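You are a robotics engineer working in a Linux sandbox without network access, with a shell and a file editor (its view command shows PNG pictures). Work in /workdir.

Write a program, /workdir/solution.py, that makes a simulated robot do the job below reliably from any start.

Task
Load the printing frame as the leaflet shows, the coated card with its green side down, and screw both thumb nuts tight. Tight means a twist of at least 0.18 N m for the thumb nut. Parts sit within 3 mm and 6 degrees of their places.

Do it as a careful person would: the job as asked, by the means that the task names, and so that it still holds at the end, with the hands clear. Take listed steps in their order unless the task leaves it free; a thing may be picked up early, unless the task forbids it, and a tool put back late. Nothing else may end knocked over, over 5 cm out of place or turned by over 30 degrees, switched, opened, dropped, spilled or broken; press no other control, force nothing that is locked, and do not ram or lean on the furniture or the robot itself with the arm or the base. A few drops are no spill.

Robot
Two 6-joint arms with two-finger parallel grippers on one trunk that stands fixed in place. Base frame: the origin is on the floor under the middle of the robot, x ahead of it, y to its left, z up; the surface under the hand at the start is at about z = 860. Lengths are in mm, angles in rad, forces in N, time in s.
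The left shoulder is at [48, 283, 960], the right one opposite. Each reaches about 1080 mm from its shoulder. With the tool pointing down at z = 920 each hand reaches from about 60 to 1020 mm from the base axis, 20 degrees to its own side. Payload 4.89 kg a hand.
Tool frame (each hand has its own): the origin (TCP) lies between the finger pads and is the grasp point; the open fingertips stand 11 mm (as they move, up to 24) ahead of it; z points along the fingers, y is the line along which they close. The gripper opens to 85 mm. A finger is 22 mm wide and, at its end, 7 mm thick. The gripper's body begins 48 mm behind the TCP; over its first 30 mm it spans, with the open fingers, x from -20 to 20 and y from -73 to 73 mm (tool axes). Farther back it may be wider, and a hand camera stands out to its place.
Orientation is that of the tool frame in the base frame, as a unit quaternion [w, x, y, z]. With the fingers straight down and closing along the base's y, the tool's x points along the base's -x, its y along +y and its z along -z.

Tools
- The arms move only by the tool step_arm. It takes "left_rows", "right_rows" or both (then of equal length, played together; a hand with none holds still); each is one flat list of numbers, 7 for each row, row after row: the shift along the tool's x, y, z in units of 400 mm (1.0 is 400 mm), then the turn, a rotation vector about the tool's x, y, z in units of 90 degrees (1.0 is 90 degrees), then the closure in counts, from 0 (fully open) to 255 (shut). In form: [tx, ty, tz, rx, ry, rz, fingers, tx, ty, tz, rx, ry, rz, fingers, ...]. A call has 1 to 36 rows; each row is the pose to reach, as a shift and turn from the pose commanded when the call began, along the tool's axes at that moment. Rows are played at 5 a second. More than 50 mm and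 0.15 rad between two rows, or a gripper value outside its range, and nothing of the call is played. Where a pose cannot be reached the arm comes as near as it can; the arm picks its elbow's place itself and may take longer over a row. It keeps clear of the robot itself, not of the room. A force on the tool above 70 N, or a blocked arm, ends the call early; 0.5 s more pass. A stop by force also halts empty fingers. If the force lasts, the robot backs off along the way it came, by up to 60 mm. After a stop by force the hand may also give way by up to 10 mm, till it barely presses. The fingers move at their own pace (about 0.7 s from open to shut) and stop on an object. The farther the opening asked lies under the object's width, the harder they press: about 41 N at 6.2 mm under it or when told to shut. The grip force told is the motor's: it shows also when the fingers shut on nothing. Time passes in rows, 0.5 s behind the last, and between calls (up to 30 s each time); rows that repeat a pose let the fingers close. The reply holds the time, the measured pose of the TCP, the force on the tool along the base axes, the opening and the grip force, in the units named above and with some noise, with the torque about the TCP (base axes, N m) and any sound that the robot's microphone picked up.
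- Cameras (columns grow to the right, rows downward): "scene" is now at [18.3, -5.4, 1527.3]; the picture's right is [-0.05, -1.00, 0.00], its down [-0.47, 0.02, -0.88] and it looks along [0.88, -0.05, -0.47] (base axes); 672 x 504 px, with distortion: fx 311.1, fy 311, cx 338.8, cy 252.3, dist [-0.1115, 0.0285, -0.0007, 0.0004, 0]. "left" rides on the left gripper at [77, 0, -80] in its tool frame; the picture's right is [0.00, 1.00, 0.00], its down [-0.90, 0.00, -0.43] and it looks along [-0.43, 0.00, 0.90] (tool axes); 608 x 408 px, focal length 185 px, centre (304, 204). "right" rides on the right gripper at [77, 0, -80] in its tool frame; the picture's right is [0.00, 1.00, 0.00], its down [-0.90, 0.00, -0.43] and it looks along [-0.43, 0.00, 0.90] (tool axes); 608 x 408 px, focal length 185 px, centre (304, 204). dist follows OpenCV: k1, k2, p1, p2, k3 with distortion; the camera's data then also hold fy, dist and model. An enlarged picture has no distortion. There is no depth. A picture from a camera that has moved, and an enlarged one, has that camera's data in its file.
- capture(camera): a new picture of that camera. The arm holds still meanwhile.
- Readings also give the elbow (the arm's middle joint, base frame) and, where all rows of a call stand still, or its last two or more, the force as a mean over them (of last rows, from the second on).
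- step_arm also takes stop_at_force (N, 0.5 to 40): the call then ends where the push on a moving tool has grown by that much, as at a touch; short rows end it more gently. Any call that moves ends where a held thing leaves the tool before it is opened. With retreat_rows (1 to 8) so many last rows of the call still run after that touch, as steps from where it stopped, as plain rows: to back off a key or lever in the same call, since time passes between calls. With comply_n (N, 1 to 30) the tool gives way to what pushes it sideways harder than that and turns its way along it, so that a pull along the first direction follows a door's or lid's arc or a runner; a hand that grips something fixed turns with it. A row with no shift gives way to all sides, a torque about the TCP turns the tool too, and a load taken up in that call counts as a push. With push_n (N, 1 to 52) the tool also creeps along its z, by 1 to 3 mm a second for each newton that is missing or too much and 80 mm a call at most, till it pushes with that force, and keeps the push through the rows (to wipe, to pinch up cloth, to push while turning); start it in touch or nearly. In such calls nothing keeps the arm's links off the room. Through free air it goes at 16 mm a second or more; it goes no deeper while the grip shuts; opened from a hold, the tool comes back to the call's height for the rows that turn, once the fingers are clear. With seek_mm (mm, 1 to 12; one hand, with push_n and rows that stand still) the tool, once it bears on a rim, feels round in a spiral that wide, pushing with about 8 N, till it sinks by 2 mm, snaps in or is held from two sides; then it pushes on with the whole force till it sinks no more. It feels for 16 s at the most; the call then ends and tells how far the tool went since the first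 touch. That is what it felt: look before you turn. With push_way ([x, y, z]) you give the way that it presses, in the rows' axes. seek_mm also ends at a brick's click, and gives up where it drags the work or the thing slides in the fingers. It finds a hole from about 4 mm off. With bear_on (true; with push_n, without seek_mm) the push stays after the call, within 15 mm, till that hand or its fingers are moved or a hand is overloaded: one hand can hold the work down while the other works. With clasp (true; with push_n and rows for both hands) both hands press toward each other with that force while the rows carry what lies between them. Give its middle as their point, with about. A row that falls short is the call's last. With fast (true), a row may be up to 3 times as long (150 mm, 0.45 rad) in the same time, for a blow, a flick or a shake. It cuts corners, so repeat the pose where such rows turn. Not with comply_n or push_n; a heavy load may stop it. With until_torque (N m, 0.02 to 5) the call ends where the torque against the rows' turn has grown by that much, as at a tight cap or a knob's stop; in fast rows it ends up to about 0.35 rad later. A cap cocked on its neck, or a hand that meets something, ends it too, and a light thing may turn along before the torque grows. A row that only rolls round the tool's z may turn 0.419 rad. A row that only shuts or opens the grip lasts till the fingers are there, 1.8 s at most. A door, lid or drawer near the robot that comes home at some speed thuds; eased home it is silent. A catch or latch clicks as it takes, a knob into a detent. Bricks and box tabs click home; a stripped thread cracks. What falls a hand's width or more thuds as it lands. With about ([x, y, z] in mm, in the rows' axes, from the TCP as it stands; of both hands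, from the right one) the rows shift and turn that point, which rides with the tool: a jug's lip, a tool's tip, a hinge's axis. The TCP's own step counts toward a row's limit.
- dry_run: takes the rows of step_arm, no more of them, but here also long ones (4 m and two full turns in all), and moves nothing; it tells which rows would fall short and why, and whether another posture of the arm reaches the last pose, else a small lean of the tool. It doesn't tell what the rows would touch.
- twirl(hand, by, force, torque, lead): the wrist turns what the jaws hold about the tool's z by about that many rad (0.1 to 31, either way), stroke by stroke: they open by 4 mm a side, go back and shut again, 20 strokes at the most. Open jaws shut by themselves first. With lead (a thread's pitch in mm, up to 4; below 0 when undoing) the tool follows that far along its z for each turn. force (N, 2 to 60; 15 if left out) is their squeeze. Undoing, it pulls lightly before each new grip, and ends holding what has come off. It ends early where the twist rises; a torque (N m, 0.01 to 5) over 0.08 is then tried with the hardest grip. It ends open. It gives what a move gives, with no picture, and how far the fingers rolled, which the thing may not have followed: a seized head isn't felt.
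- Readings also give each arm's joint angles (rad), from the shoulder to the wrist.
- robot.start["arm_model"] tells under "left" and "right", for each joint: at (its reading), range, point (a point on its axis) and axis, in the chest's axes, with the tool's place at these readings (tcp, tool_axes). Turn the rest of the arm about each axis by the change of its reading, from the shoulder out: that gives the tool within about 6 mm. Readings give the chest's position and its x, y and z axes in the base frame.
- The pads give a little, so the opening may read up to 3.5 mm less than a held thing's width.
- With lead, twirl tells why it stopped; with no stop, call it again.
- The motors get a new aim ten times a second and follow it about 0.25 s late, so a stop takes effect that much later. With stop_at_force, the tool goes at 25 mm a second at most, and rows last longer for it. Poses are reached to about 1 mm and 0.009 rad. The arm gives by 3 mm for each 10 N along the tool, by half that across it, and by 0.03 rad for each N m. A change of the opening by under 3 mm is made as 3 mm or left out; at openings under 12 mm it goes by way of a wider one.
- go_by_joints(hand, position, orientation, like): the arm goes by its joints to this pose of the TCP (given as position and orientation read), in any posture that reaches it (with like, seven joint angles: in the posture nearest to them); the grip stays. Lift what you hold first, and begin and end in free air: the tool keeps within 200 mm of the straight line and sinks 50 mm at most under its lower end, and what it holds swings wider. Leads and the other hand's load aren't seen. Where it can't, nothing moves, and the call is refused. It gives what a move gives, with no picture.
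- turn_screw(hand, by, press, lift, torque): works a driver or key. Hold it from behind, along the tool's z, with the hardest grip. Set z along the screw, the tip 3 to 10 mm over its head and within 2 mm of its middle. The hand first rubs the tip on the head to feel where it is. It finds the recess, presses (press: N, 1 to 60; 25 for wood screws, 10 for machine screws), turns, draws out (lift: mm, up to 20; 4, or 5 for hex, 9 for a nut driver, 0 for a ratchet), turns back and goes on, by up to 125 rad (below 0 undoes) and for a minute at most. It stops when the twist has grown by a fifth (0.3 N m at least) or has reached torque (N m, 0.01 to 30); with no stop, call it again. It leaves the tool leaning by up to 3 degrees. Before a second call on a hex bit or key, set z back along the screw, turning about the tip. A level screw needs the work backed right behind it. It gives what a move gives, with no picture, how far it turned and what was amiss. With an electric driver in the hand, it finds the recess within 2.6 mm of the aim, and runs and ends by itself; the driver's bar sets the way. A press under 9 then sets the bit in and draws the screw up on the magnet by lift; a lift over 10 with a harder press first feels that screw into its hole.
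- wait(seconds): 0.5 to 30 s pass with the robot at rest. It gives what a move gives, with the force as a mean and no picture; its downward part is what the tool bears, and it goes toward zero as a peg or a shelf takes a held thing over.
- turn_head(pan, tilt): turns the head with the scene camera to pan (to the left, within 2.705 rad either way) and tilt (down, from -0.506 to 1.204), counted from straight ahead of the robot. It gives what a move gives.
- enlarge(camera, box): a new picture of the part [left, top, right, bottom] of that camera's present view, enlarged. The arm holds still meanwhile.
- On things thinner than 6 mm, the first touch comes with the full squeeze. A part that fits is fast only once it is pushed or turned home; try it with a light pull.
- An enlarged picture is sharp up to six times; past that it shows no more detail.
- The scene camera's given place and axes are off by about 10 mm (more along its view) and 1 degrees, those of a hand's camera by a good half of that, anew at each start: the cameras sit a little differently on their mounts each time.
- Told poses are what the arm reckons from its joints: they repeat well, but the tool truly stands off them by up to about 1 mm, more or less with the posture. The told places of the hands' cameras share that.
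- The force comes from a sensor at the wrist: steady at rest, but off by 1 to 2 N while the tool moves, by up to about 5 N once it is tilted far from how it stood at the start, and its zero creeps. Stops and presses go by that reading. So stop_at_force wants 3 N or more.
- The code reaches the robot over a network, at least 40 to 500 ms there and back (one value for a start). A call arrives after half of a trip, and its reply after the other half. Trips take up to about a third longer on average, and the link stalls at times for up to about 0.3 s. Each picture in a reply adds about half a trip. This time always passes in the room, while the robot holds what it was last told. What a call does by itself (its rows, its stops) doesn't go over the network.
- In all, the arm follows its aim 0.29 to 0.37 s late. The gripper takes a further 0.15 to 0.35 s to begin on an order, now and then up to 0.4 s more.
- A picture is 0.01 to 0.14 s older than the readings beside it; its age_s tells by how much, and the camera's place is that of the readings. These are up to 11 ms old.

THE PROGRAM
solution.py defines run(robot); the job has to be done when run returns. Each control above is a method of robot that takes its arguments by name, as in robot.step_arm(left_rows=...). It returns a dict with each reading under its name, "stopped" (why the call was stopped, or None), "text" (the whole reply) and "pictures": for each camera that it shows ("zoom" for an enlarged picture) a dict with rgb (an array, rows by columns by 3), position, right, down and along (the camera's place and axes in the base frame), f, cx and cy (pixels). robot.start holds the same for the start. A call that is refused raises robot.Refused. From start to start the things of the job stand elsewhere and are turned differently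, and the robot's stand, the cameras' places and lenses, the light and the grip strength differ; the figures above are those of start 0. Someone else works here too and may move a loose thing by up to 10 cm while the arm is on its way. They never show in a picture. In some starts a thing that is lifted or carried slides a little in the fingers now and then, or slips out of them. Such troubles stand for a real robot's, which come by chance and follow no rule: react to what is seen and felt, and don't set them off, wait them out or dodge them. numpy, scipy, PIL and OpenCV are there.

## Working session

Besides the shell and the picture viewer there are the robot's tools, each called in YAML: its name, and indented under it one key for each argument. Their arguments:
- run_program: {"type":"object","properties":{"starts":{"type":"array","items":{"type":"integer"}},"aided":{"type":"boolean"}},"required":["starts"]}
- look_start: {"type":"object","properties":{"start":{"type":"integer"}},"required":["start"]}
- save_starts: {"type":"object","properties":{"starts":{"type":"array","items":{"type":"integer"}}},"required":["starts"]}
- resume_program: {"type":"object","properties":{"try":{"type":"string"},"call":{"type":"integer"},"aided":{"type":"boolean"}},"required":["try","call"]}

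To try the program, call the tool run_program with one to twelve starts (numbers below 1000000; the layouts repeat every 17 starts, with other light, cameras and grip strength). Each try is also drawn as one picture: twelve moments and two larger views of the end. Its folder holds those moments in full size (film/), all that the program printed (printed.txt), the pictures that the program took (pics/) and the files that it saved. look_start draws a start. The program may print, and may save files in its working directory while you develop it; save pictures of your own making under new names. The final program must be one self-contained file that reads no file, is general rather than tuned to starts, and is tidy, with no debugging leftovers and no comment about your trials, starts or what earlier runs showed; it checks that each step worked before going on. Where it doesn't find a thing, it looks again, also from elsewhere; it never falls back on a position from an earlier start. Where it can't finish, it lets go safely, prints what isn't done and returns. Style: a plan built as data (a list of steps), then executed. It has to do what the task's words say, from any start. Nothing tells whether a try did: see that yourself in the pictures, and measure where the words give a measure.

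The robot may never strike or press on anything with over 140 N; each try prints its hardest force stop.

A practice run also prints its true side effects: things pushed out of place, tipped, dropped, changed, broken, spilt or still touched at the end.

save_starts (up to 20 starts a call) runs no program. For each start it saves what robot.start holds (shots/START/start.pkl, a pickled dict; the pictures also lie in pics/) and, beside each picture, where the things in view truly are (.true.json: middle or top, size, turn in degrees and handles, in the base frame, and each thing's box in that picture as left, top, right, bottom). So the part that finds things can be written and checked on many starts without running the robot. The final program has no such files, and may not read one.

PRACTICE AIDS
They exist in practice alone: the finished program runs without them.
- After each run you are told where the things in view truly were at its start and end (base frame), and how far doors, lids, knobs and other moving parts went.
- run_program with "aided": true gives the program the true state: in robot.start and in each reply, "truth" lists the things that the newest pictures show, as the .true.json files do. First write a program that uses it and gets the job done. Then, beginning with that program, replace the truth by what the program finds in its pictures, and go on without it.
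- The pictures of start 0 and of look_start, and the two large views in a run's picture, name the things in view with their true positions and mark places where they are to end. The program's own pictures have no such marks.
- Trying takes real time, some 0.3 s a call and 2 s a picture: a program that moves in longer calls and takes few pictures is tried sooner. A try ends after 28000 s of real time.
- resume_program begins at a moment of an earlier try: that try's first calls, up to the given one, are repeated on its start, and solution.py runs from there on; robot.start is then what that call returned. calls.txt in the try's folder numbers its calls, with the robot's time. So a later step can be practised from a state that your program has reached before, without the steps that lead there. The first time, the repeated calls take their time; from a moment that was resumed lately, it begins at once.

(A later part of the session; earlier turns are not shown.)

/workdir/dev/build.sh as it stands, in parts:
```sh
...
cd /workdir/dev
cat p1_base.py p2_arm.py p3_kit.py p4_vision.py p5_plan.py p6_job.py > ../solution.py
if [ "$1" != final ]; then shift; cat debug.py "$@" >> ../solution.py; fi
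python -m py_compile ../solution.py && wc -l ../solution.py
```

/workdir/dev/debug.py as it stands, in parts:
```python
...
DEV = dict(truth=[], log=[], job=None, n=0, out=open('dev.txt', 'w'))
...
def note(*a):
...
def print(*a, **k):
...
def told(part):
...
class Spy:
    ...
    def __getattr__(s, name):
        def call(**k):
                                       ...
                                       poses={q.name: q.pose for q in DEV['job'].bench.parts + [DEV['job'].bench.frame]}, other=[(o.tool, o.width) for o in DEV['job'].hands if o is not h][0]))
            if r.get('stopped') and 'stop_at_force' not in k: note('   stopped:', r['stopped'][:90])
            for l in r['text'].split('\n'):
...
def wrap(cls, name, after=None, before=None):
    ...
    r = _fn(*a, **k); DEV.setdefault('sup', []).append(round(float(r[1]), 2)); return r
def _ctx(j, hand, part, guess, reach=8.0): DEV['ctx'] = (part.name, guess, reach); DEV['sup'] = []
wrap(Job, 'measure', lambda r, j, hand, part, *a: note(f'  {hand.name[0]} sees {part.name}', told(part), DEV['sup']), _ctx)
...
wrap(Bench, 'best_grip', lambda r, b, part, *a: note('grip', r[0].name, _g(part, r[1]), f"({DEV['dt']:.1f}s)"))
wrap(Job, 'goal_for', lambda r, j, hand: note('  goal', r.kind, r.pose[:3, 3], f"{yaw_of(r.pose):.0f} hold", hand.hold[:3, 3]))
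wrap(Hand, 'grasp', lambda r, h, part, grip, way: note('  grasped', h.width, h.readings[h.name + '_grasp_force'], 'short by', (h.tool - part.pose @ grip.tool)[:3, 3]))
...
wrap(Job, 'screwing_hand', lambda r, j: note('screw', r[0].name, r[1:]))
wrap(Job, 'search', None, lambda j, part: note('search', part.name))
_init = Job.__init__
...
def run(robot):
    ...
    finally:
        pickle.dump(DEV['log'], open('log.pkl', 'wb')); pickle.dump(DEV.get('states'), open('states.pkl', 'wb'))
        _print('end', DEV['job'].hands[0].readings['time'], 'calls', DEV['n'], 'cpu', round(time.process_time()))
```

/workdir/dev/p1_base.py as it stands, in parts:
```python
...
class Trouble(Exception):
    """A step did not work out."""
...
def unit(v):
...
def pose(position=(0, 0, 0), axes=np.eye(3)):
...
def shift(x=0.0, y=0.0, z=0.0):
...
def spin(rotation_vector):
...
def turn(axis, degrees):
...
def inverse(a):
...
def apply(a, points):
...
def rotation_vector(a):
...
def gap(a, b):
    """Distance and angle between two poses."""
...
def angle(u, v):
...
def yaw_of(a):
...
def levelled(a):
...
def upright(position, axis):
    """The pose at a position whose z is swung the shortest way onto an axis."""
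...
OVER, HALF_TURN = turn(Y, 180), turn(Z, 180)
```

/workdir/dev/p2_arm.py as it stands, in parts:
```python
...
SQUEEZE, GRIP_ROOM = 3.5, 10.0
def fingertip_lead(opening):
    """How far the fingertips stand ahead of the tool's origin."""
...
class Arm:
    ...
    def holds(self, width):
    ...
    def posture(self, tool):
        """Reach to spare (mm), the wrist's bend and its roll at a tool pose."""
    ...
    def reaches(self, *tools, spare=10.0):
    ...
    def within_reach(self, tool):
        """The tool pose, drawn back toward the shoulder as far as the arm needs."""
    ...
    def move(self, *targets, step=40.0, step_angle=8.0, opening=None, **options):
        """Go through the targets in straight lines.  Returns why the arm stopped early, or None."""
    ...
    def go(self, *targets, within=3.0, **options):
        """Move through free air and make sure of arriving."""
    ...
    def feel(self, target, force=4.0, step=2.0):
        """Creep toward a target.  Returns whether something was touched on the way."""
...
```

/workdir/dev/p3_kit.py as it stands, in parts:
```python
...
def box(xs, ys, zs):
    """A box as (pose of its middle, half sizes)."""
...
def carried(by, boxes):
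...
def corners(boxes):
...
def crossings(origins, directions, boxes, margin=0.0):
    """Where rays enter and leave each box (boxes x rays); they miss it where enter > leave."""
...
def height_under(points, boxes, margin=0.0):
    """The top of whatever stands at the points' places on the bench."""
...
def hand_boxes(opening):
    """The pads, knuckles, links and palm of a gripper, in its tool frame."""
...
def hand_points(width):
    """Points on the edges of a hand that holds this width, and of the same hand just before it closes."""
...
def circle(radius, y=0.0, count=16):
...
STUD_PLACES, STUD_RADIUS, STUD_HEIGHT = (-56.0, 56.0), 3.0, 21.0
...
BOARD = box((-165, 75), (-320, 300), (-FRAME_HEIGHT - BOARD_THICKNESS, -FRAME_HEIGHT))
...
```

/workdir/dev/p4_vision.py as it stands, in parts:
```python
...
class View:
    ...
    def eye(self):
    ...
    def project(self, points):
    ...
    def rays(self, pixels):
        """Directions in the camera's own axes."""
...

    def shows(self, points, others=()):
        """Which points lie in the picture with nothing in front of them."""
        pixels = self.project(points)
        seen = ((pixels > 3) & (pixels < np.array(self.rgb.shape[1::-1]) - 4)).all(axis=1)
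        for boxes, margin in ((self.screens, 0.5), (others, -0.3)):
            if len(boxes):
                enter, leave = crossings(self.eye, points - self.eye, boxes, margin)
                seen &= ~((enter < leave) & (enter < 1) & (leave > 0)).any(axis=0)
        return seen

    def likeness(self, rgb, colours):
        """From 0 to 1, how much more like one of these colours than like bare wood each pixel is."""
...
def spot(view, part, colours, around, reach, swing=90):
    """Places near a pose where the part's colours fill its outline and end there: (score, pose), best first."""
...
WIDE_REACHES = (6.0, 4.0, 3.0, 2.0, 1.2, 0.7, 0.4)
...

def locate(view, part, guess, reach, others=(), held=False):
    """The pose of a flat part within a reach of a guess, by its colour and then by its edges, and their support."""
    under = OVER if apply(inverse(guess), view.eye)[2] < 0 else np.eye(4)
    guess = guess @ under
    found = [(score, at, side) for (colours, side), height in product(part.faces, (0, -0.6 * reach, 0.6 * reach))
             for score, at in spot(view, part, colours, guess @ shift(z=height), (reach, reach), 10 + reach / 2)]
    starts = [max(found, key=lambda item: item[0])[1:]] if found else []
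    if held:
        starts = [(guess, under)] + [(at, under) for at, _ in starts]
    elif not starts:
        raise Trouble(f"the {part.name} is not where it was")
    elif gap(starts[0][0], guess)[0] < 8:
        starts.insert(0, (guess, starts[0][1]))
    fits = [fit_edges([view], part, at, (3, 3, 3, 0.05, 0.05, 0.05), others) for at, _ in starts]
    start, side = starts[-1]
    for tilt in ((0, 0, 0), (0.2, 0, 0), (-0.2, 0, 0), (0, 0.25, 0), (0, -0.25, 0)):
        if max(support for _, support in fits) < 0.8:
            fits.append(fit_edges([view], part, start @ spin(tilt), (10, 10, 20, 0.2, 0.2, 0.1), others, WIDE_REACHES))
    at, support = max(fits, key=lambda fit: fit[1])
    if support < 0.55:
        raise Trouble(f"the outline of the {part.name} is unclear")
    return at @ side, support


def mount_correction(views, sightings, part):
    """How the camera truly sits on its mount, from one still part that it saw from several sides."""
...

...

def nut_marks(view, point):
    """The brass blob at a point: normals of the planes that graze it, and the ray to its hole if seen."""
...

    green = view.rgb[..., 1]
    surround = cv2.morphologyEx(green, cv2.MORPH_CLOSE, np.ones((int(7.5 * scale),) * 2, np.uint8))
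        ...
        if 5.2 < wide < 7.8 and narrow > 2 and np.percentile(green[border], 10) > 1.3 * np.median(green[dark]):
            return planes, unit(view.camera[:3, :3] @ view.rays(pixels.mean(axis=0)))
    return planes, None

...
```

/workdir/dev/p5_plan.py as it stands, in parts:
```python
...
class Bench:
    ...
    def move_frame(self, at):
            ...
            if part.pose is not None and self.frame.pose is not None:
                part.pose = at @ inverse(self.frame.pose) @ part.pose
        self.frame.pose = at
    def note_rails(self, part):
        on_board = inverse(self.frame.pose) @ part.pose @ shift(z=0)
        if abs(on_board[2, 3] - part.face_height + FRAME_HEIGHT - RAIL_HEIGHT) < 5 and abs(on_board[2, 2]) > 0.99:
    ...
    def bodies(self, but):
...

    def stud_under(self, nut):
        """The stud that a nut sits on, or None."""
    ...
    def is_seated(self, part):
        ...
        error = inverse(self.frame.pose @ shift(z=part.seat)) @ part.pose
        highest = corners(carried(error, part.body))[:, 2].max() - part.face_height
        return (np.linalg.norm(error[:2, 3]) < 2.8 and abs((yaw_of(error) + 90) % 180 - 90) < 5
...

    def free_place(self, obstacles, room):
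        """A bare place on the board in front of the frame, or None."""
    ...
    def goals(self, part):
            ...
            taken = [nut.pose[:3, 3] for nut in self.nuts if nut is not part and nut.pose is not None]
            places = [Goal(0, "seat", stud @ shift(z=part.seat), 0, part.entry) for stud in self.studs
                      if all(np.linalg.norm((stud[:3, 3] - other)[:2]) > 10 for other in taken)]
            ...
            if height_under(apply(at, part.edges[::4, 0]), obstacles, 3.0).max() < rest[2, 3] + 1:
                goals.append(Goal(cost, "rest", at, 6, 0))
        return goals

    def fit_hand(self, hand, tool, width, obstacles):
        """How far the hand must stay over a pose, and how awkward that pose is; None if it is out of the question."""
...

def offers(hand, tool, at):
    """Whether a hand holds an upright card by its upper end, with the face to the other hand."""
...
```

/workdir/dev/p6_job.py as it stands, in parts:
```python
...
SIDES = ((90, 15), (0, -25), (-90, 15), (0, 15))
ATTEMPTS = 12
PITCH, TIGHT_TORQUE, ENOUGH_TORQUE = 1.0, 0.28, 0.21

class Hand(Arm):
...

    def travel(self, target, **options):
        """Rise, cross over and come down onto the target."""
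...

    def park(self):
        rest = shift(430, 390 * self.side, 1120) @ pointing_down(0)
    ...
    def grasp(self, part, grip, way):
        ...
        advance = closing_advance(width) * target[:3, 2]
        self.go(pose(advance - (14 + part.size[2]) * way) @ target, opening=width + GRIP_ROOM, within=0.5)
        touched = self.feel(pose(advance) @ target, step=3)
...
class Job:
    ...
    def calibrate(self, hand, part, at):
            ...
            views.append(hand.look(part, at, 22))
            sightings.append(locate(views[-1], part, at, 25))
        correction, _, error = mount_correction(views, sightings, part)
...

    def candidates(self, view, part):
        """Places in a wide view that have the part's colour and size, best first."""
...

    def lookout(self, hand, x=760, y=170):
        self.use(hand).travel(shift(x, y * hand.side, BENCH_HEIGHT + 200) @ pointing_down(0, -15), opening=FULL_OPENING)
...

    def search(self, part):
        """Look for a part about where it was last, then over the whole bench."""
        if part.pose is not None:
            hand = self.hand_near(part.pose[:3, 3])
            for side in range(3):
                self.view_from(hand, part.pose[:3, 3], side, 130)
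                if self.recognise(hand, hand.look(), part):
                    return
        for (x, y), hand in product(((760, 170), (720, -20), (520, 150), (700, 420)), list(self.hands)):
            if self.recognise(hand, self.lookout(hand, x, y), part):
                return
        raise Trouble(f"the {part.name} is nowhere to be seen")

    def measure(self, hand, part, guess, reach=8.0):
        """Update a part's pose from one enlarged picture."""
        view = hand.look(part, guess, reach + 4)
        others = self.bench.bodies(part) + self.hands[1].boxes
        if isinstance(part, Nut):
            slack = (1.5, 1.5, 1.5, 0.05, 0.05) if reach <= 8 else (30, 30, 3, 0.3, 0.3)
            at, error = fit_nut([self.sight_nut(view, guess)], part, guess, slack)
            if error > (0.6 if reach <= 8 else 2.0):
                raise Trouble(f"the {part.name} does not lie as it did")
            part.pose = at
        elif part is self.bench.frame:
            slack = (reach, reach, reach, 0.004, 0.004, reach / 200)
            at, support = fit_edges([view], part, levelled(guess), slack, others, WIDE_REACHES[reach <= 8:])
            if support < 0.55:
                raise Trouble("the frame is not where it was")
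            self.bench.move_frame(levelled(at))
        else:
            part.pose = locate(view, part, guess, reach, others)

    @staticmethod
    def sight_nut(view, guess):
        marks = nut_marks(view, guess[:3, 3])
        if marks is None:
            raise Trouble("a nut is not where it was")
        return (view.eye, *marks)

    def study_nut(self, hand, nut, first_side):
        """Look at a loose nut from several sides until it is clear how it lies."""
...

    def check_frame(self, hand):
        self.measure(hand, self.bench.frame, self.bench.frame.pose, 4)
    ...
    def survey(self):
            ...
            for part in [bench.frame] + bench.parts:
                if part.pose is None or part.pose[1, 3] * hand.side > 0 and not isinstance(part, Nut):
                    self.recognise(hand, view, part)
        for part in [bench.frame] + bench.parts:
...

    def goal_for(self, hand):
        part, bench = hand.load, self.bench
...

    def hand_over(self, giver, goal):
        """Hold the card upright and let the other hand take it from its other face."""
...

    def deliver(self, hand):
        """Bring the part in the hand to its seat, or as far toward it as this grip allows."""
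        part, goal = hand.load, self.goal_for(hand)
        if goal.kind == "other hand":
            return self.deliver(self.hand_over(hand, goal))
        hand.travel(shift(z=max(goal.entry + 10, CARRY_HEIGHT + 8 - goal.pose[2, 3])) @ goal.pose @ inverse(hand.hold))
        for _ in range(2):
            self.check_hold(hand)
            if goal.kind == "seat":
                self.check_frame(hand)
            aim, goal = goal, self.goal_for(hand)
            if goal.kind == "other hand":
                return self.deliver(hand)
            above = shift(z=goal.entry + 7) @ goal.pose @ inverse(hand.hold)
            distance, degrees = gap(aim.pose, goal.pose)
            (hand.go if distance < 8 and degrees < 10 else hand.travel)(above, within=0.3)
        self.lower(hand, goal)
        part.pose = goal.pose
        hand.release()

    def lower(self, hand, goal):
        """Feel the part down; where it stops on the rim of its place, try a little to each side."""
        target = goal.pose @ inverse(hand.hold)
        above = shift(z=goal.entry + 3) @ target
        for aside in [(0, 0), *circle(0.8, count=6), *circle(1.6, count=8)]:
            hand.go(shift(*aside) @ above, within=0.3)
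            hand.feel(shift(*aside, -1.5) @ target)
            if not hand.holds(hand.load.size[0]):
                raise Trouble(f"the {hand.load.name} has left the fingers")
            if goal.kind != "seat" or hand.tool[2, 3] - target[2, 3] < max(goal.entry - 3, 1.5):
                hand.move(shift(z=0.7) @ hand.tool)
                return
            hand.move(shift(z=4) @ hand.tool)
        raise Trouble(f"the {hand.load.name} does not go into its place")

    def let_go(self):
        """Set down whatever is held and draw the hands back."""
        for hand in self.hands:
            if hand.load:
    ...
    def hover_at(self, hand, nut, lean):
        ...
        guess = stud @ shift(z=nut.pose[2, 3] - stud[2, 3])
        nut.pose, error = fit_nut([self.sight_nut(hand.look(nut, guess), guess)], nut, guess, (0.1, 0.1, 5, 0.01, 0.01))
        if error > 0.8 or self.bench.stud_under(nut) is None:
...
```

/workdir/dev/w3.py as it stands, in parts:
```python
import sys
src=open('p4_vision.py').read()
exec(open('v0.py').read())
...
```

```bash
cd /workdir; cut -c1-170 runs/016_start0/dev.txt | awk '$1>740 && $1<829' | grep -v 'sees frame' | tail -34; cd dev; python w0.py 016 635 642 721 760 | tail -3
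```

```text
 746.3 #547   r sees pressure back [872.6 -19.7 885.1] yaw 0.1 tilt 0.4 | err [-1.4 -0.7 -0.9] yaw 0 tilt 0 [1.0]
 746.3 #547 >> Done: lay in the pressure back.
 746.3 #547 == put the pressure bar over the studs
 749.1 #549   r sees pressure bar [ 888.4 -189.5  877.6] yaw -0.3 tilt 1.7 | err [-1.6  0.5 -2.4] yaw 0 tilt 0 [0.97]
 749.1 #549 grip right off [ 0.   0.  -1.4] toolz [-0.1  1.8 -9.8] cam [0.1 9.8 1.8] (1.0s)
 751.9 #551   r sees pressure bar [ 888.2 -189.7  877.5] yaw -0.2 tilt 1.6 | err [-1.8  0.3 -2.5] yaw 0 tilt 0 [0.97]
 756.4 #553   feel False left [ 0.1  0.5 -0.1] F [-0.1  2.1  0.3]
 759.0 #555   grasped 20.1 19.5 short by [ 0.1  0.5 -0.6]
 759.0 #555   goal seat [872.1 -19.5 889.1] 0 hold [-0.2  0.  22.3]
 761.8 #557   r sees pressure bar [870.5 -19.9 928. ] yaw -0.1 tilt 0.4 | err [-1.5  0.1 -2. ] yaw 0 tilt 1 [0.92]
 761.8 #558   goal seat [872.5 -20.  888.4] -0 hold [-0.5 -0.9 21.8]
 763.3 #560   r sees pressure bar [872.5 -20.  913.7] yaw -0.2 tilt 0.7 | err [-1.5 -0.  -2.3] yaw 0 tilt 1 [0.96]
 763.3 #561   goal seat [872.1 -20.3 888.7] 0 hold [-0.4 -1.1 21.7]
 776.3 #570   feel True left [ 0.  -0.6  5. ] F [-0.2  1.4  0.4]
 782.7 #576   r sees pressure bar [872.7 -17.6 889.3] yaw -0.1 tilt 3.6 | err [-1.3  2.4 -1.7] yaw 0 tilt 0 [0.91]
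 782.7 #576 grip right off [ 0.   0.  -1.4] toolz [ 0.   1.5 -9.9] cam [0.  9.9 1.5] (0.1s)
 784.8 #579   r sees pressure bar [872.6 -17.2 888.5] yaw -0.2 tilt 4.6 | err [-1.4  2.8 -2.5] yaw 0 tilt 0 [0.92]
 784.8 #579 grip right off [  0.  -12.   -1.4] toolz [-0.1  1.3 -9.9] cam [0.1 9.9 1.3] (0.2s)
 792.2 #583   feel False left [ 0.2 -0.1  0.9] F [-0.4  1.4  1.8]
 794.8 #585   grasped 20.1 19.4 short by [ 0.5 -0.1  0.8]
 794.8 #585   goal seat [872.  -20.  888.4] -0 hold [12.2  0.  26.1]
 796.6 #587   r sees pressure bar [870.8 -22.5 926.5] yaw 0.2 tilt 3.1 | err [-1.2 -0.5 -2.5] yaw 0 tilt 5 [0.95]
 796.6 #588   goal seat [872.2 -20.3 888.7] -0 hold [ 9.1 -1.3 26.8]
 801.7 #593   r sees pressure bar [872.  -20.1 913.8] yaw 0.2 tilt 0.1 | err [-1.  -0.1 -2.2] yaw 0 tilt 2 [0.95]
 801.7 #594   goal seat [872.2 -20.4 888.4] 0 hold [ 9.2 -1.  26.6]
 814.9 #603   feel False left [ 0.6 -0.2  1.1] F [0.1 1.5 2.9]
 821.4 #609   r sees pressure bar [873.1 -17.8 889.5] yaw 0.1 tilt 3.6 | err [-0.9  2.2 -1.5] yaw 0 tilt 0 [0.91]
 821.4 #609 grip right off [ 0.  -1.  -1.4] toolz [ 0.   1.5 -9.9] cam [-0.   9.9  1.5] (0.1s)
 823.5 #612   r sees pressure bar [873.1 -17.8 888.8] yaw -0.1 tilt 4.3 | err [-0.9  2.2 -2.2] yaw 0 tilt 0 [0.91]
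 828.0 #614   feel False left [0.2 0.2 1.7] F [-0.1  2.   2.3]
```

View /workdir/pics/m.png

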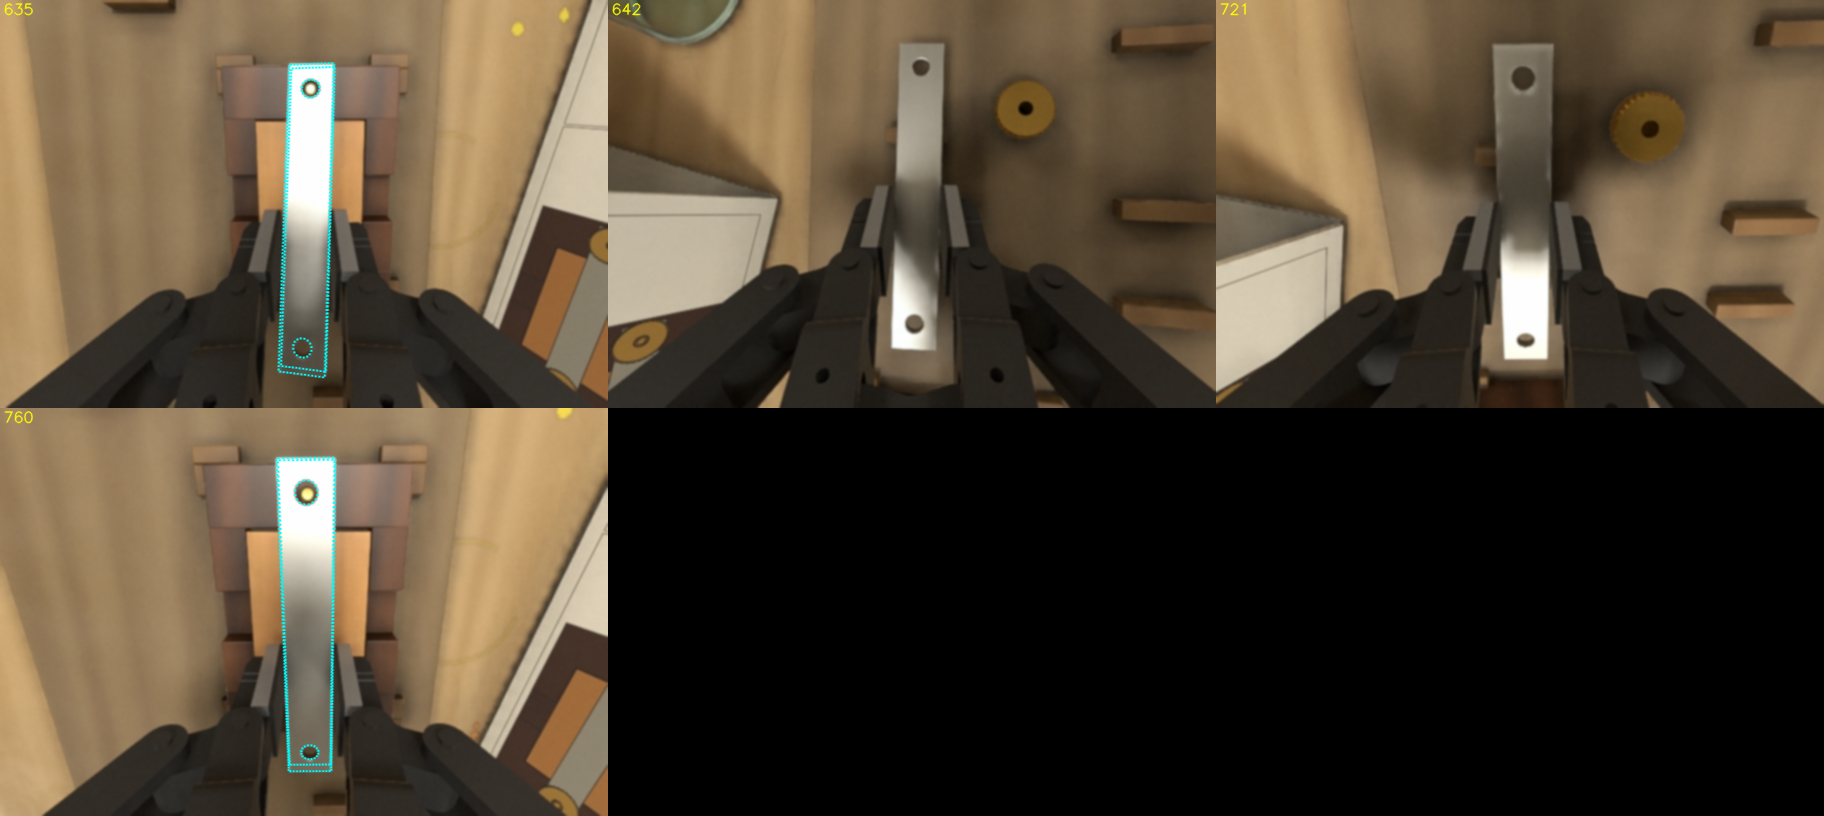

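```bash
cd /workdir/dev && python - <<'EOF'
def sub(s,a,b,n=1):
    assert s.count(a)>=1,a
    return s.replace(a,b)
s=open('p4_vision.py').read()
a=s.index('def locate('); b=s.index('def mount_correction(')
s=s[:a]+'''def locate(view, part, guess, reach, others=(), held=False):
    """The pose of a flat part within a reach of a guess, by its colour and then by its edges, and their support."""
    under = OVER if apply(inverse(guess), view.eye)[2] < 0 else np.eye(4)
    guess = guess @ under
    plane = guess if held else levelled(guess)
    found = [(score, at, side) for (colours, side), height in product(part.faces, (0, -0.6 * reach, 0.6 * reach))
             for score, at in spot(view, part, colours, plane @ shift(z=height), (reach, reach), 10 + reach / 2)]
    if not found and not held:
        raise Trouble(f"the {part.name} is not where it was")
    _, start, side = max(found, key=lambda item: item[0], default=(0, guess, under))
    starts = [start, guess] if held or gap(start, guess)[0] < 10 else [start]
    slack = (3, 3, 3, 0.05, 0.004 if held or part.holes else 0.05, 0.05)
    fits = [fit_edges([view], part, at, slack, others) for at in starts]
    for tilt in ((0, 0, 0), (0.2, 0, 0), (-0.2, 0, 0), (0, 0.25, 0), (0, -0.25, 0))[:3 if held else 5]:
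        if max(support for _, support in fits) < 0.85:
            slack = (10, 10, 20, 0.2, 0.004 if held else 0.2 * part.size[0] / part.size[1], 0.1)
            fits.append(fit_edges([view], part, start @ spin(tilt), slack, others, WIDE_REACHES))
    at, support = max(fits, key=lambda fit: fit[1] - min(0.01 * angle(fit[0][:3, 2], plane[:3, 2]), 0.05))
    if support < 0.55:
        raise Trouble(f"the outline of the {part.name} is unclear")
    return at @ (under if held else side), support


'''+s[b:]
a=s.index('def nut_marks('); b=s.index('    green = view.rgb[..., 1]')
s=s[:a]+'''def nut_marks(view, point, others=(), brass_things=()):
    """The brass blob at a point: the eye, normals of the planes that graze it, and the ray to its hole if seen."""
    pixel, scale = view.project(point), view.focal / np.linalg.norm(point - view.eye)
    rows, columns = np.indices(view.rgb.shape[:2])
    distance = np.hypot(columns - pixel[0], rows - pixel[1]) / scale
    brush = cv2.getStructuringElement(cv2.MORPH_ELLIPSE, (int(scale) * 2 + 1,) * 2)
    brass = ((view.likeness(view.rgb, ("brass",)) > 0.5) & (distance < 45)).astype(np.uint8)
    labels, count = ndimage.label(cv2.morphologyEx(cv2.morphologyEx(brass, cv2.MORPH_CLOSE, brush),
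                                                   cv2.MORPH_OPEN, brush))
    central = np.bincount(labels[distance < 14], minlength=count + 2)[1:]
    if central.max() < 100 * scale ** 2:
        raise Trouble("a nut is not where it was")
    blob = ndimage.binary_fill_holes(labels == 1 + central.argmax())
    pixels = np.argwhere(blob)[:, ::-1]
    outward = unit(circle(1.0, count=32))
    rim = pixels[np.argmax(pixels @ outward.T, axis=0)] + 0.3 * outward
    beside = unit(view.rays(rim + 2 * outward)) @ view.camera[:3, :3].T * view.focal / scale
    true_rim = view.shows(view.eye + 0.93 * beside, others) & view.shows(view.eye + 1.5 * beside, brass_things, 1.5, False)
    if true_rim.sum() < 12:
        raise Trouble("a nut is too much hidden")
    planes = unit(np.cross(view.rays(rim + outward[:, ::-1] * (-1, 1)), view.rays(rim)))[true_rim] @ view.camera[:3, :3].T

'''+s[b:]
s=sub(s,"            return planes, unit(view.camera[:3, :3] @ view.rays(pixels.mean(axis=0)))\n    return planes, None","            return view.eye, planes, unit(view.camera[:3, :3] @ view.rays(pixels.mean(axis=0)))\n    return view.eye, planes, None")
s=sub(s,'''    def shows(self, points, others=()):
        """Which points lie in the picture with nothing in front of them."""
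        pixels = self.project(points)
        seen = ((pixels > 3) & (pixels < np.array(self.rgb.shape[1::-1]) - 4)).all(axis=1)
        for boxes, margin in ((self.screens, 0.5), (others, -0.3)):
            if len(boxes):
                enter, leave = crossings(self.eye, points - self.eye, boxes, margin)
                seen &= ~((enter < leave) & (enter < 1) & (leave > 0)).any(axis=0)
        return seen
''','''    def blocked(self, points, boxes, margin):
        """Which points have one of the boxes in front of them."""
        if not len(boxes):
            return np.zeros(len(points), bool)
        enter, leave = crossings(self.eye, points - self.eye, boxes, margin)
        return ((enter < leave) & (enter < 1) & (leave > 0)).any(axis=0)

    def shows(self, points, others=()):
        """Which points lie in the picture with nothing in front of them."""
        pixels = self.project(points)
        inside = ((pixels > 3) & (pixels < np.array(self.rgb.shape[1::-1]) - 4)).all(axis=1)
        return inside & ~self.blocked(points, self.screens, 0.5) & ~self.blocked(points, others, -0.3)
''')
s=sub(s,"& view.shows(view.eye + 1.5 * beside, brass_things, 1.5, False)","& ~view.blocked(view.eye + 2 * beside, brass_things, 1.5)")
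s+='''

def guess_nut(sightings, nut, near):
    """Try a nut in all attitudes.  Returns the best pose, its error and the error of the best other attitude."""
    axes = [axis for axis in product((-1, 0, 1), repeat=3) if np.abs(axis).sum() in (1, 3)]
    fits = [fit_nut(sightings, nut, upright(near, axis), (30, 30, 30, 9, 9)) for axis in axes]
    best, error = min(fits, key=lambda fit: fit[1])
    return best, error, min((other for at, other in fits if angle(at[:3, 2], best[:3, 2]) > 15), default=np.inf)
'''
open('p4_vision.py','w').write(s)

s=open('p5_plan.py').read()
s=sub(s," @ part.pose @ shift(z=0)"," @ part.pose")
a=s.index('        highest = corners('); b=s.index('    def free_place')
s=s[:a]+'''        return (np.linalg.norm(error[:2, 3]) < 4 and error[2, 3] < 0.6 * part.entry + 1.4
                and abs((yaw_of(error) + 90) % 180 - 90) < 3 and angle(error[:3, 2], Z) < 0.42 * part.entry)

'''+s[b:]
s=sub(s,'''    def stud_under(self''','''    def beyond_board(self, points):
        """How far points lie outside the board, not counting the clear bench toward the robot."""
        on_board = apply(inverse(self.frame.pose @ BOARD[0]), points)
        return np.maximum(on_board[..., 0] - BOARD[1][0], abs(on_board[..., 1]) - BOARD[1][1])

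    def brass_things(self, but):
        """The studs and the other nut, which a picture may merge with a nut."""
        studs = carried(self.frame.pose, [box((-3, 3), (y - 3, y + 3), (0, STUD_HEIGHT)) for y in STUD_PLACES])
        return studs + [piece for nut in self.nuts if nut is not but and nut.pose is not None
                        for piece in carried(nut.pose, nut.body)]

    def stud_under(self''')
s=sub(s,'stud @ shift(z=part.seat), 0, part.entry)','stud @ shift(z=part.seat), 4, part.entry)')
s=sub(s,"goals.append(Goal(cost, \"rest\", at, 6, 0))","goals.append(Goal(cost + 2 * (end is HALF_TURN), \"rest\", at, 6, 0))")
a=s.index('    def fit_hand('); b=s.index('def offers(')
s=s[:a]+'''    def fit_hand(self, hand, tool, width, obstacles, caution):
        """How far the hand must stay over a pose, and how awkward that pose is; None if it is out of the question."""
        if tool[2, 2] > -0.3 or not hand.reaches(tool, shift(z=20) @ tool, spare=12 * caution):
            return None
        points = apply(tool, hand_points(width))
        heights = points[:, 2] - self.frame.pose[2, 3]
        overhang = np.max(self.beyond_board(points[heights < 90]), initial=0)
        near = [(middle, half) for middle, half in obstacles
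                if np.linalg.norm((middle - tool)[:2, 3]) < np.linalg.norm(half) + 160]
        rise = np.max(height_under(points[heights < 35], near, 1.2 * caution) - points[heights < 35, 2], initial=0)
        roll = max(abs(hand.posture(tool)[2]) - 100, 0)
        return rise, 0.05 * overhang + 3 * (1 + tool[2, 2]) + 10 * abs(tool[2, 1]) + roll / 30

    def best_goal(self, hand, part, grip, goals, obstacles, caution, limit=np.inf):
        """The cheapest goal for a hand that has the part by this grip: (cost, goal or None)."""
        best = (limit, None)
        for goal in goals:
            tool = goal.pose @ grip
            if goal.cost >= best[0] or (goal.kind == "other hand" and not offers(hand, tool, goal.pose, part)):
                continue
            fit = self.fit_hand(hand, tool, part.size[0], obstacles, caution)
            if fit and fit[0] <= goal.drop and goal.cost + 0.3 * fit[0] + fit[1] < best[0]:
                best = (goal.cost + 0.3 * fit[0] + fit[1], goal)
        return best

    def best_grip(self, part, hands, allowed=lambda tool: True):
        """The hand and the grip that bring the part nearest to its seat; the first hand is preferred."""
        goals, obstacles = self.goals(part), self.obstacles(part)
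        sunk = height_under(part.pose[:3, 3], obstacles, -3.0)[0] + part.face_height - part.pose[2, 3]
        at = shift(z=np.clip(sunk, 0, 3)) @ part.pose
        best = (np.inf, None, None)
        for grip, hand in product(part.grips, hands):
            cost, tool = grip.cost + 2 * hands.index(hand), at @ grip.tool
            fit = cost < best[0] and allowed(tool) and self.fit_hand(hand, tool, part.size[0], obstacles, 1.0)
            if fit and fit[0] <= grip.spare:
                cost += fit[1] + 3 * fit[0] / grip.spare
                held = inverse(at) @ shift(z=fit[0]) @ tool
                onward, goal = self.best_goal(hand, part, held, goals, obstacles, 1.0, best[0] - cost)
                if goal:
                    best = (cost + onward, hand, grip)
        if best[1] is None:
            raise Trouble(f"there is no room to grip the {part.name}")
        return best[1:]


def offers(hand, tool, at, part):
    """Whether a hand holds an upright card by its upper end, with its right face to the other hand."""
    tips = apply(tool, (0, 0, fingertip_lead(part.size[0])))
    return tips[2] > at[2, 3] + 26 and at[1, 2] * hand.side < 0 and tool[1, 2] * hand.side < 0
'''
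open('p5_plan.py','w').write(s)

s=open('p6_job.py').read()
s=sub(s,"sightings.append(locate(views[-1], part, at, 25))","sightings.append(locate(views[-1], part, at, 25)[0])")
a=s.index('    def candidates('); b=s.index('    def lookout(')
s=s[:a]+'''    def candidates(self, view, part, margin=np.inf):
        """Places in a wide view that have the part's colour and size, within a margin of the board, best first."""
        yaw = 0 if part.pose is None else yaw_of(part.pose)
        level = shift(*view.eye[:2], BENCH_HEIGHT + (26 if part is self.bench.frame else 15)) @ turn(Z, yaw)
        swing = 0 if isinstance(part, Nut) else 90
        found = [item for colours, _ in part.faces for item in spot(view, part, colours, level, (300, 300), swing)]
        found = [at for _, at in sorted(found, key=lambda item: -item[0])]
        if self.bench.frame.pose is not None:
            found = [at for at in found if self.bench.beyond_board(at[:3, 3]) < margin]
        if isinstance(part, Nut):
            others = [nut.pose for nut in self.bench.nuts if nut is not part and nut.pose is not None]
            found = [at for at in found if all(gap(at, other)[0] > 22 for other in others)]
        return found[:3]

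    def recognise(self, hand, view, part, margin, proof=0.75):
        """Enlarge the likely places of a wide view until one of them is the part."""
        for guess in self.candidates(view, part, margin):
            try:
                if isinstance(part, Nut):
                    sighting = self.sight_nut(hand, part, guess, 20)
                    if guess_nut([sighting], part, guess[:3, 3])[1] > 0.4 / proof:
                        continue
                    part.pose = fit_nut([sighting], part, guess, (30, 30, 1, 0.1, 0.1))[0]
                else:
                    self.measure(hand, part, guess, 20, proof)
                return True
            except Trouble:
                pass
        return False

'''+s[b:]
a=s.index('    def search('); b=s.index('    def check_frame(')
s=s[:a]+'''    def search(self, part):
        """Look for a part about where it was last, then over the whole bench."""
        for proof in (0.75, 0.6):
            if part.pose is not None:
                hand = self.hand_near(part.pose[:3, 3])
                for side in range(3):
                    self.view_from(hand, part.pose[:3, 3], side, 130)
                    if self.recognise(hand, hand.look(), part, 90, proof):
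                        return
            for hand, (x, y) in product(list(self.hands), LOOKOUTS):
                if self.recognise(hand, self.lookout(hand, x, y), part, 250, proof):
                    return
        raise Trouble(f"the {part.name} is nowhere to be seen")

    def sight_nut(self, hand, nut, guess, border):
        return nut_marks(hand.look(nut, guess, border), guess[:3, 3], self.bench.bodies(nut), self.bench.brass_things(nut))

    def measure(self, hand, part, guess, reach=8.0, proof=0.55):
        """Update a part's pose from one enlarged picture.  proof: the share of its outline that must fit."""
        if isinstance(part, Nut):
            at, error = fit_nut([self.sight_nut(hand, part, guess, 12)], part, guess, (1.5, 1.5, 1.5, 0.05, 0.05))
            if error > 0.6:
                raise Trouble(f"the {part.name} does not lie as it did")
            part.pose = at
            return
        view = hand.look(part, guess, reach + 4)
        others = self.bench.bodies(part) + self.hands[1].boxes
        if part is self.bench.frame:
            slack = (reach, reach, reach, 0.004, 0.004, reach / 200)
            at, support = fit_edges([view], part, levelled(guess), slack, others, WIDE_REACHES[reach <= 8:])
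        else:
            at, support = locate(view, part, guess, reach, others, any(each.load is part for each in self.hands))
        if support < proof:
            raise Trouble(f"the outline of the {part.name} does not fit")
        if part is self.bench.frame:
            self.bench.move_frame(levelled(at))
        else:
            part.pose = at

    def study_nut(self, hand, nut, first_side):
        """Look at a loose nut from several sides until it is clear how it lies."""
        sightings = []
        for side in range(first_side, first_side + len(SIDES)):
            self.view_from(hand, nut.pose[:3, 3], side)
            sightings.append(self.sight_nut(hand, nut, nut.pose, 16))
            if len(sightings) > 1:
                at, error, rival = guess_nut(sightings, nut, nut.pose[:3, 3])
                if error < 0.4 and rival > 1.25 * error or error < 0.5 and len(sightings) == len(SIDES):
                    nut.pose = at
                    return
        raise Trouble(f"it is unclear how the {nut.name} lies")

'''+s[b:]
s=sub(s,'''    if support < 0.55:
        raise''','''XX''') if False else s
s=sub(s,"ATTEMPTS = 12\n","LOOKOUTS = ((760, 170), (720, -20), (520, 150), (700, 420))\nATTEMPTS = 12\n")
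s=sub(s,'''                if part.pose is None or part.pose[1, 3] * hand.side > 0 and not isinstance(part, Nut):
                    self.recognise(hand, view, part)''','''                if part.pose is None or part.pose[1, 3] * hand.side > 0 and not isinstance(part, Nut):
                    self.recognise(hand, view, part, 60, 0.6 if part is bench.frame else 0.75)''')
a=s.index('    def goal_for('); b=s.index('    def hand_over(')
s=s[:a]+'''    def goal_for(self, hand, aim=None):
        """Where the part in the hand is to go; an earlier aim is kept while it can be."""
        part, bench = hand.load, self.bench
        goals = bench.goals(part)
        kept = [goal for goal in goals if aim and max(gap(goal.pose, aim.pose)) < 7]
        for choice in (kept, goals):
            _, goal = bench.best_goal(hand, part, inverse(hand.hold), choice, bench.obstacles(part), 0.5)
            if goal:
                return goal
        raise Trouble(f"there is no place for the {part.name}")

'''+s[b:]
a=s.index('    def deliver('); b=s.index('    def let_go(')
s=s[:a]+'''    def deliver(self, hand):
        """Bring the part in the hand to its seat, or as far toward it as this grip allows."""
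        goal, close = self.goal_for(hand), False
        for _ in range(8):
            if goal.kind == "other hand":
                hand = self.hand_over(hand, goal)
                goal, close = self.goal_for(hand), False
                continue
            above = shift(z=goal.entry + 7) @ goal.pose @ inverse(hand.hold)
            if close:
                hand.go(above, step=15)
            else:
                hand.travel(hand.raised(shift(z=3) @ above))
            self.check_hold(hand)
            if goal.kind == "seat":
                self.check_frame(hand)
            aim, goal = goal, self.goal_for(hand, goal)
            was_close, close = close, max(gap(aim.pose, goal.pose)) < 7
            if was_close and close:
                return self.lower(hand, goal)
        raise Trouble(f"the {hand.load.name} does not stay put in the fingers")

    def lower(self, hand, goal):
        """Feel the part down and let it go; where it stops on the rim of its place, try a little to each side."""
        part, target = hand.load, goal.pose @ inverse(hand.hold)
        for aside in [(0, 0), *circle(0.8, count=6), *circle(1.6, count=8)]:
            hand.go(shift(*aside, goal.entry + 3) @ target, within=0.6)
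            hand.feel(shift(*aside, -1.5) @ target)
            if not hand.holds(part.size[0]):
                raise Trouble(f"the {part.name} has left the fingers")
            if goal.kind != "seat" or hand.tool[2, 3] - target[2, 3] < goal.drop + 0.5:
                hand.move(shift(z=0.7) @ hand.tool)
                part.pose = goal.pose
                return hand.release()
            hand.move(shift(z=4) @ hand.tool)
        raise Trouble(f"the {part.name} does not go into its place")

'''+s[b:]
a=s.index('    def travel('); b=s.index('    def park(')
s=s[:a]+'''    def raised(self, tool, height=CARRY_HEIGHT):
        """A tool pose, lifted till the fingers and their load are over a height."""
        solids = hand_boxes(self.width) + (carried(self.hold, self.load.body) if self.load else [])
        return self.within_reach(shift(z=max(height - corners(carried(tool, solids))[:, 2].min(), 0)) @ tool)

    def travel(self, target, **options):
        """Rise, cross over and come down onto the target."""
        distance = np.linalg.norm((target - self.tool)[:2, 3])
        height = CARRY_HEIGHT if self.load or distance < 200 else TRANSIT_HEIGHT
        self.go(self.raised(self.tool, height), self.raised(target, height), target,
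                step=30 if self.load else 40, **options)

'''+s[b:]
s=sub(s,"nut.pose, error = fit_nut([self.sight_nut(hand.look(nut, guess), guess)], nut","nut.pose, error = fit_nut([self.sight_nut(hand, nut, guess, 12)], nut")
s=sub(s,"opening=width + GRIP_ROOM, within=0.5)","opening=width + GRIP_ROOM, within=1.0)")
open('p6_job.py','w').write(s)

s=open('p4_vision.py').read()
s=sub(s,'''    if support < 0.55:
        raise Trouble(f"the outline of the {part.name} is unclear")
''','')
open('p4_vision.py','w').write(s)

s=open('debug.py').read()
s=sub(s,"def _ctx(j, hand, part, guess, reach=8.0):","def _ctx(j, hand, part, guess, reach=8.0, proof=0):")
s=sub(s,"wrap(Job, 'goal_for', lambda r, j, hand:","wrap(Job, 'goal_for', lambda r, j, hand, *a:")
s=sub(s,"wrap(Job, 'search',","wrap(Job, 'sight_nut', None, lambda j, hand, nut, guess, b: DEV.update(ctx=(nut.name, guess, b)))\nwrap(Job, 'recognise', lambda r, j, hand, view, part, *a: isinstance(part, Nut) and note('  recognise', part.name, r and told(part), min(DEV['sup'][-15:] or [9])))\nwrap(Job, 'search',")
s=sub(s,'''            if r.get('stopped') and''','''            if name == 'step_arm':
                h = [h for h in DEV['job'].hands if h.name + '_rows' in k][0]; row = np.array(k[h.name + '_rows'][-7:]); before = h.tool
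                h.readings.update(r); c = DEV.get('cmd' + h.name, before) @ pose(row[:3] * 400) @ spin(row[3:6] * np.pi / 2)
                if r['stopped']: c = h.tool
                DEV['cmd' + h.name] = c; DEV.setdefault('errs', []).append((h.name, bool(r['stopped']), (h.tool - before)[:3, 3], (h.tool - c)[:3, 3], rotation_vector(h.tool @ inverse(c))))
            if r.get('stopped') and''')
s=sub(s,"pickle.dump(DEV.get('states'), open('states.pkl', 'wb'))","pickle.dump(DEV.get('states'), open('states.pkl', 'wb')); pickle.dump(DEV.get('errs'), open('errs.pkl', 'wb'))")
open('debug.py','w').write(s)
EOF
cat > w5.py <<'EOF'
exec(open('w0.py').read())
# replay flat measurements of a run with the present code
for run in sys.argv[1].split(','):
  L=load(run); names=sys.argv[2:]
  for n,l in L.items():
    if not l['ctx'] or l['ctx'][0] not in names or l['pic']['f']<190 or l['ctx'][1] is L.get(n-1,{}).get('ctx',[0,0])[1] if L.get(n-1,{}).get('ctx') else False: continue
    if not l['ctx'] or l['ctx'][0] not in names: continue
    b=bench_of(l); p=part_of(b,l['ctx'][0]); v=mk(l); held=l['width']<60 or l['other'][1]<60
    t=true_of(l,p.name,l['ctx'][1]); t0=time.time()
    try:
        at,sup=locate(v,p,l['ctx'][1],l['ctx'][2],others_of(l,b,p),held)
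        print(n,p.name,'held' if held else '    ',at[:3,3]-t['centre'],'yaw %.1f'%yaw_of(at),'tilt',np.degrees(at[:2,2]).round(1),'true',t['tilt'],'sup %.2f'%sup,'%.1fs'%(time.time()-t0))
    except Trouble as e: print(n,e)
EOF
python w5.py 016 'pressure bar' 'coated card'
```

```text
17 coated card      [-0.41  0.53  0.38] yaw -0.5 tilt [-0.7  0. ] true 0 sup 1.00 0.4s
18 pressure bar      [73.12 96.12  4.09] yaw -13.6 tilt [ 3.  -0.9] true 0 sup 0.73 0.7s
37 pressure bar      [-1.42  0.33 -2.02] yaw -0.7 tilt [0.1 0.2] true 0 sup 0.89 0.3s
187 coated card      [-0.52  0.31  0.26] yaw -0.3 tilt [0.1 0. ] true 0 sup 1.00 0.4s
190 coated card      [-0.5   0.29  0.08] yaw -0.3 tilt [0.  0.4] true 0 sup 1.00 0.3s
199 coated card held [-1.3  -1.57  0.53] yaw 14.9 tilt [  0.1 -57.3] true 90 sup 0.93 0.3s
208 the coated card is not where it was
210 coated card      [-6.09 33.19 95.06] yaw 12.2 tilt [ 4.8 32.7] true 0 sup 0.51 0.8s
211 coated card      [-1.96 -0.11 -1.53] yaw -0.2 tilt [-0.2 -0.1] true 0 sup 0.91 0.4s
213 coated card      [-1.31 -0.41 -0.25] yaw -0.1 tilt [-0.6  0.3] true 0 sup 0.98 0.3s
215 coated card      [-1.33 -0.47  0.02] yaw -0.1 tilt [-0.7  0.6] true 0 sup 1.00 0.3s
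222 coated card held [-0.58 -1.88  0.07] yaw -9.2 tilt [ 0.4 57.3] true 89 sup 0.95 0.3s
232 coated card held [-1.08  0.51  0.15] yaw -0.6 tilt [-0.3  0. ] true 180 sup 0.97 0.3s
238 coated card held [ 0.04 -0.27  0.24] yaw -0.0 tilt [ 0.1 -0.2] true 180 sup 1.00 0.3s
254 coated card      [-0.78  0.42 -0.31] yaw -0.7 tilt [-0.5 -0.1] true 180 sup 1.00 0.3s
549 pressure bar      [-1.62  0.41 -1.87] yaw -0.2 tilt [-0.   1.1] true 0 sup 0.97 0.3s
551 pressure bar      [-1.77  0.28 -2.22] yaw -0.2 tilt [-0.   1.2] true 0 sup 0.97 0.2s
557 pressure bar held [-1.54  0.08 -2.04] yaw -0.2 tilt [ 0.1 -0.4] true 1 sup 0.92 0.2s
560 pressure bar held [-1.52 -0.04 -2.34] yaw -0.2 tilt [-0.4  0.2] true 1 sup 0.96 0.2s
576 pressure bar      [-1.34 -0.21 -3.29] yaw -0.1 tilt [0.  1.8] true 0 sup 0.97 0.3s
579 pressure bar      [-1.37  2.56 -1.94] yaw -0.2 tilt [-0.   3.7] true 0 sup 0.92 0.2s
587 pressure bar held [-1.21 -0.51 -2.46] yaw 0.2 tilt [ 0.3 -3.1] true 5 sup 0.95 0.2s
593 pressure bar held [-0.99 -0.13 -2.23] yaw 0.1 tilt [ 0.2 -0. ] true 2 sup 0.95 0.2s
609 pressure bar      [-0.88 -0.43 -3.13] yaw 0.0 tilt [0.  1.9] true 0 sup 0.99 0.3s
612 pressure bar      [-0.94  2.04 -1.75] yaw -0.1 tilt [-0.   3.6] true 0 sup 0.91 0.2s
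622 pressure bar      [-1.09  0.17  0.18] yaw -0.0 tilt [0.1 5.3] true 0 sup 0.91 0.4s
625 pressure bar      [-1.07  2.44 -0.63] yaw 0.1 tilt [-0.  3.] true 0 sup 0.92 0.2s
635 pressure bar held [-1.79 -1.01 -6.69] yaw -2.0 tilt [0.2 3.8] true 10 sup 0.89 0.2s
642 pressure bar held [-1.2  -0.02 -1.04] yaw 179.3 tilt [-0.2 -0.8] true 6 sup 0.96 0.2s
703 pressure bar      [-1.68  0.37 -3.21] yaw -0.2 tilt [0.  1.7] true 0 sup 0.99 0.3s
706 pressure bar      [-1.82  3.23 -1.41] yaw -0.2 tilt [-0.   3.3] true 0 sup 0.91 0.2s
714 pressure bar held [-1.78 -0.21 -1.85] yaw -0.2 tilt [ 0.3 -3.4] true 4 sup 0.91 0.2s
721 pressure bar held [-1.19  0.01 -0.22] yaw 179.0 tilt [-0.2 -0.6] true 0 sup 0.93 0.2s
747 pressure bar      [-1.52  0.55 -3.29] yaw 0.5 tilt [-0.   2.1] true 0 sup 0.97 0.3s
750 pressure bar      [-1.44  3.25 -1.67] yaw 0.4 tilt [-0.1  3.8] true 0 sup 0.91 0.2s
757 pressure bar held [-1.43  0.01 -2.33] yaw -0.1 tilt [ 0.2 -3.2] true 4 sup 0.95 0.2s
760 pressure bar held [-1.5  -0.35 -1.89] yaw -0.1 tilt [ 0.  -0.1] true 1 sup 0.94 0.2s
776 pressure bar      [-0.74 -0.01 -3.05] yaw 0.1 tilt [-0.   1.9] true 0 sup 0.99 0.2s
779 pressure bar      [-0.84  2.19 -1.9 ] yaw 0.1 tilt [-0.   3.5] true 0 sup 0.92 0.2s
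785 pressure bar held [-2.09 -0.21 -1.86] yaw -0.7 tilt [ 0.  -3.2] true 4 sup 0.93 0.2s
788 pressure bar held [-1.86 -0.41 -2.49] yaw 0.2 tilt [0.1 0.1] true 1 sup 0.93 0.2s
804 pressure bar      [-1.36 -0.57 -2.68] yaw -0.1 tilt [0.  1.5] true 0 sup 1.00 0.2s
```

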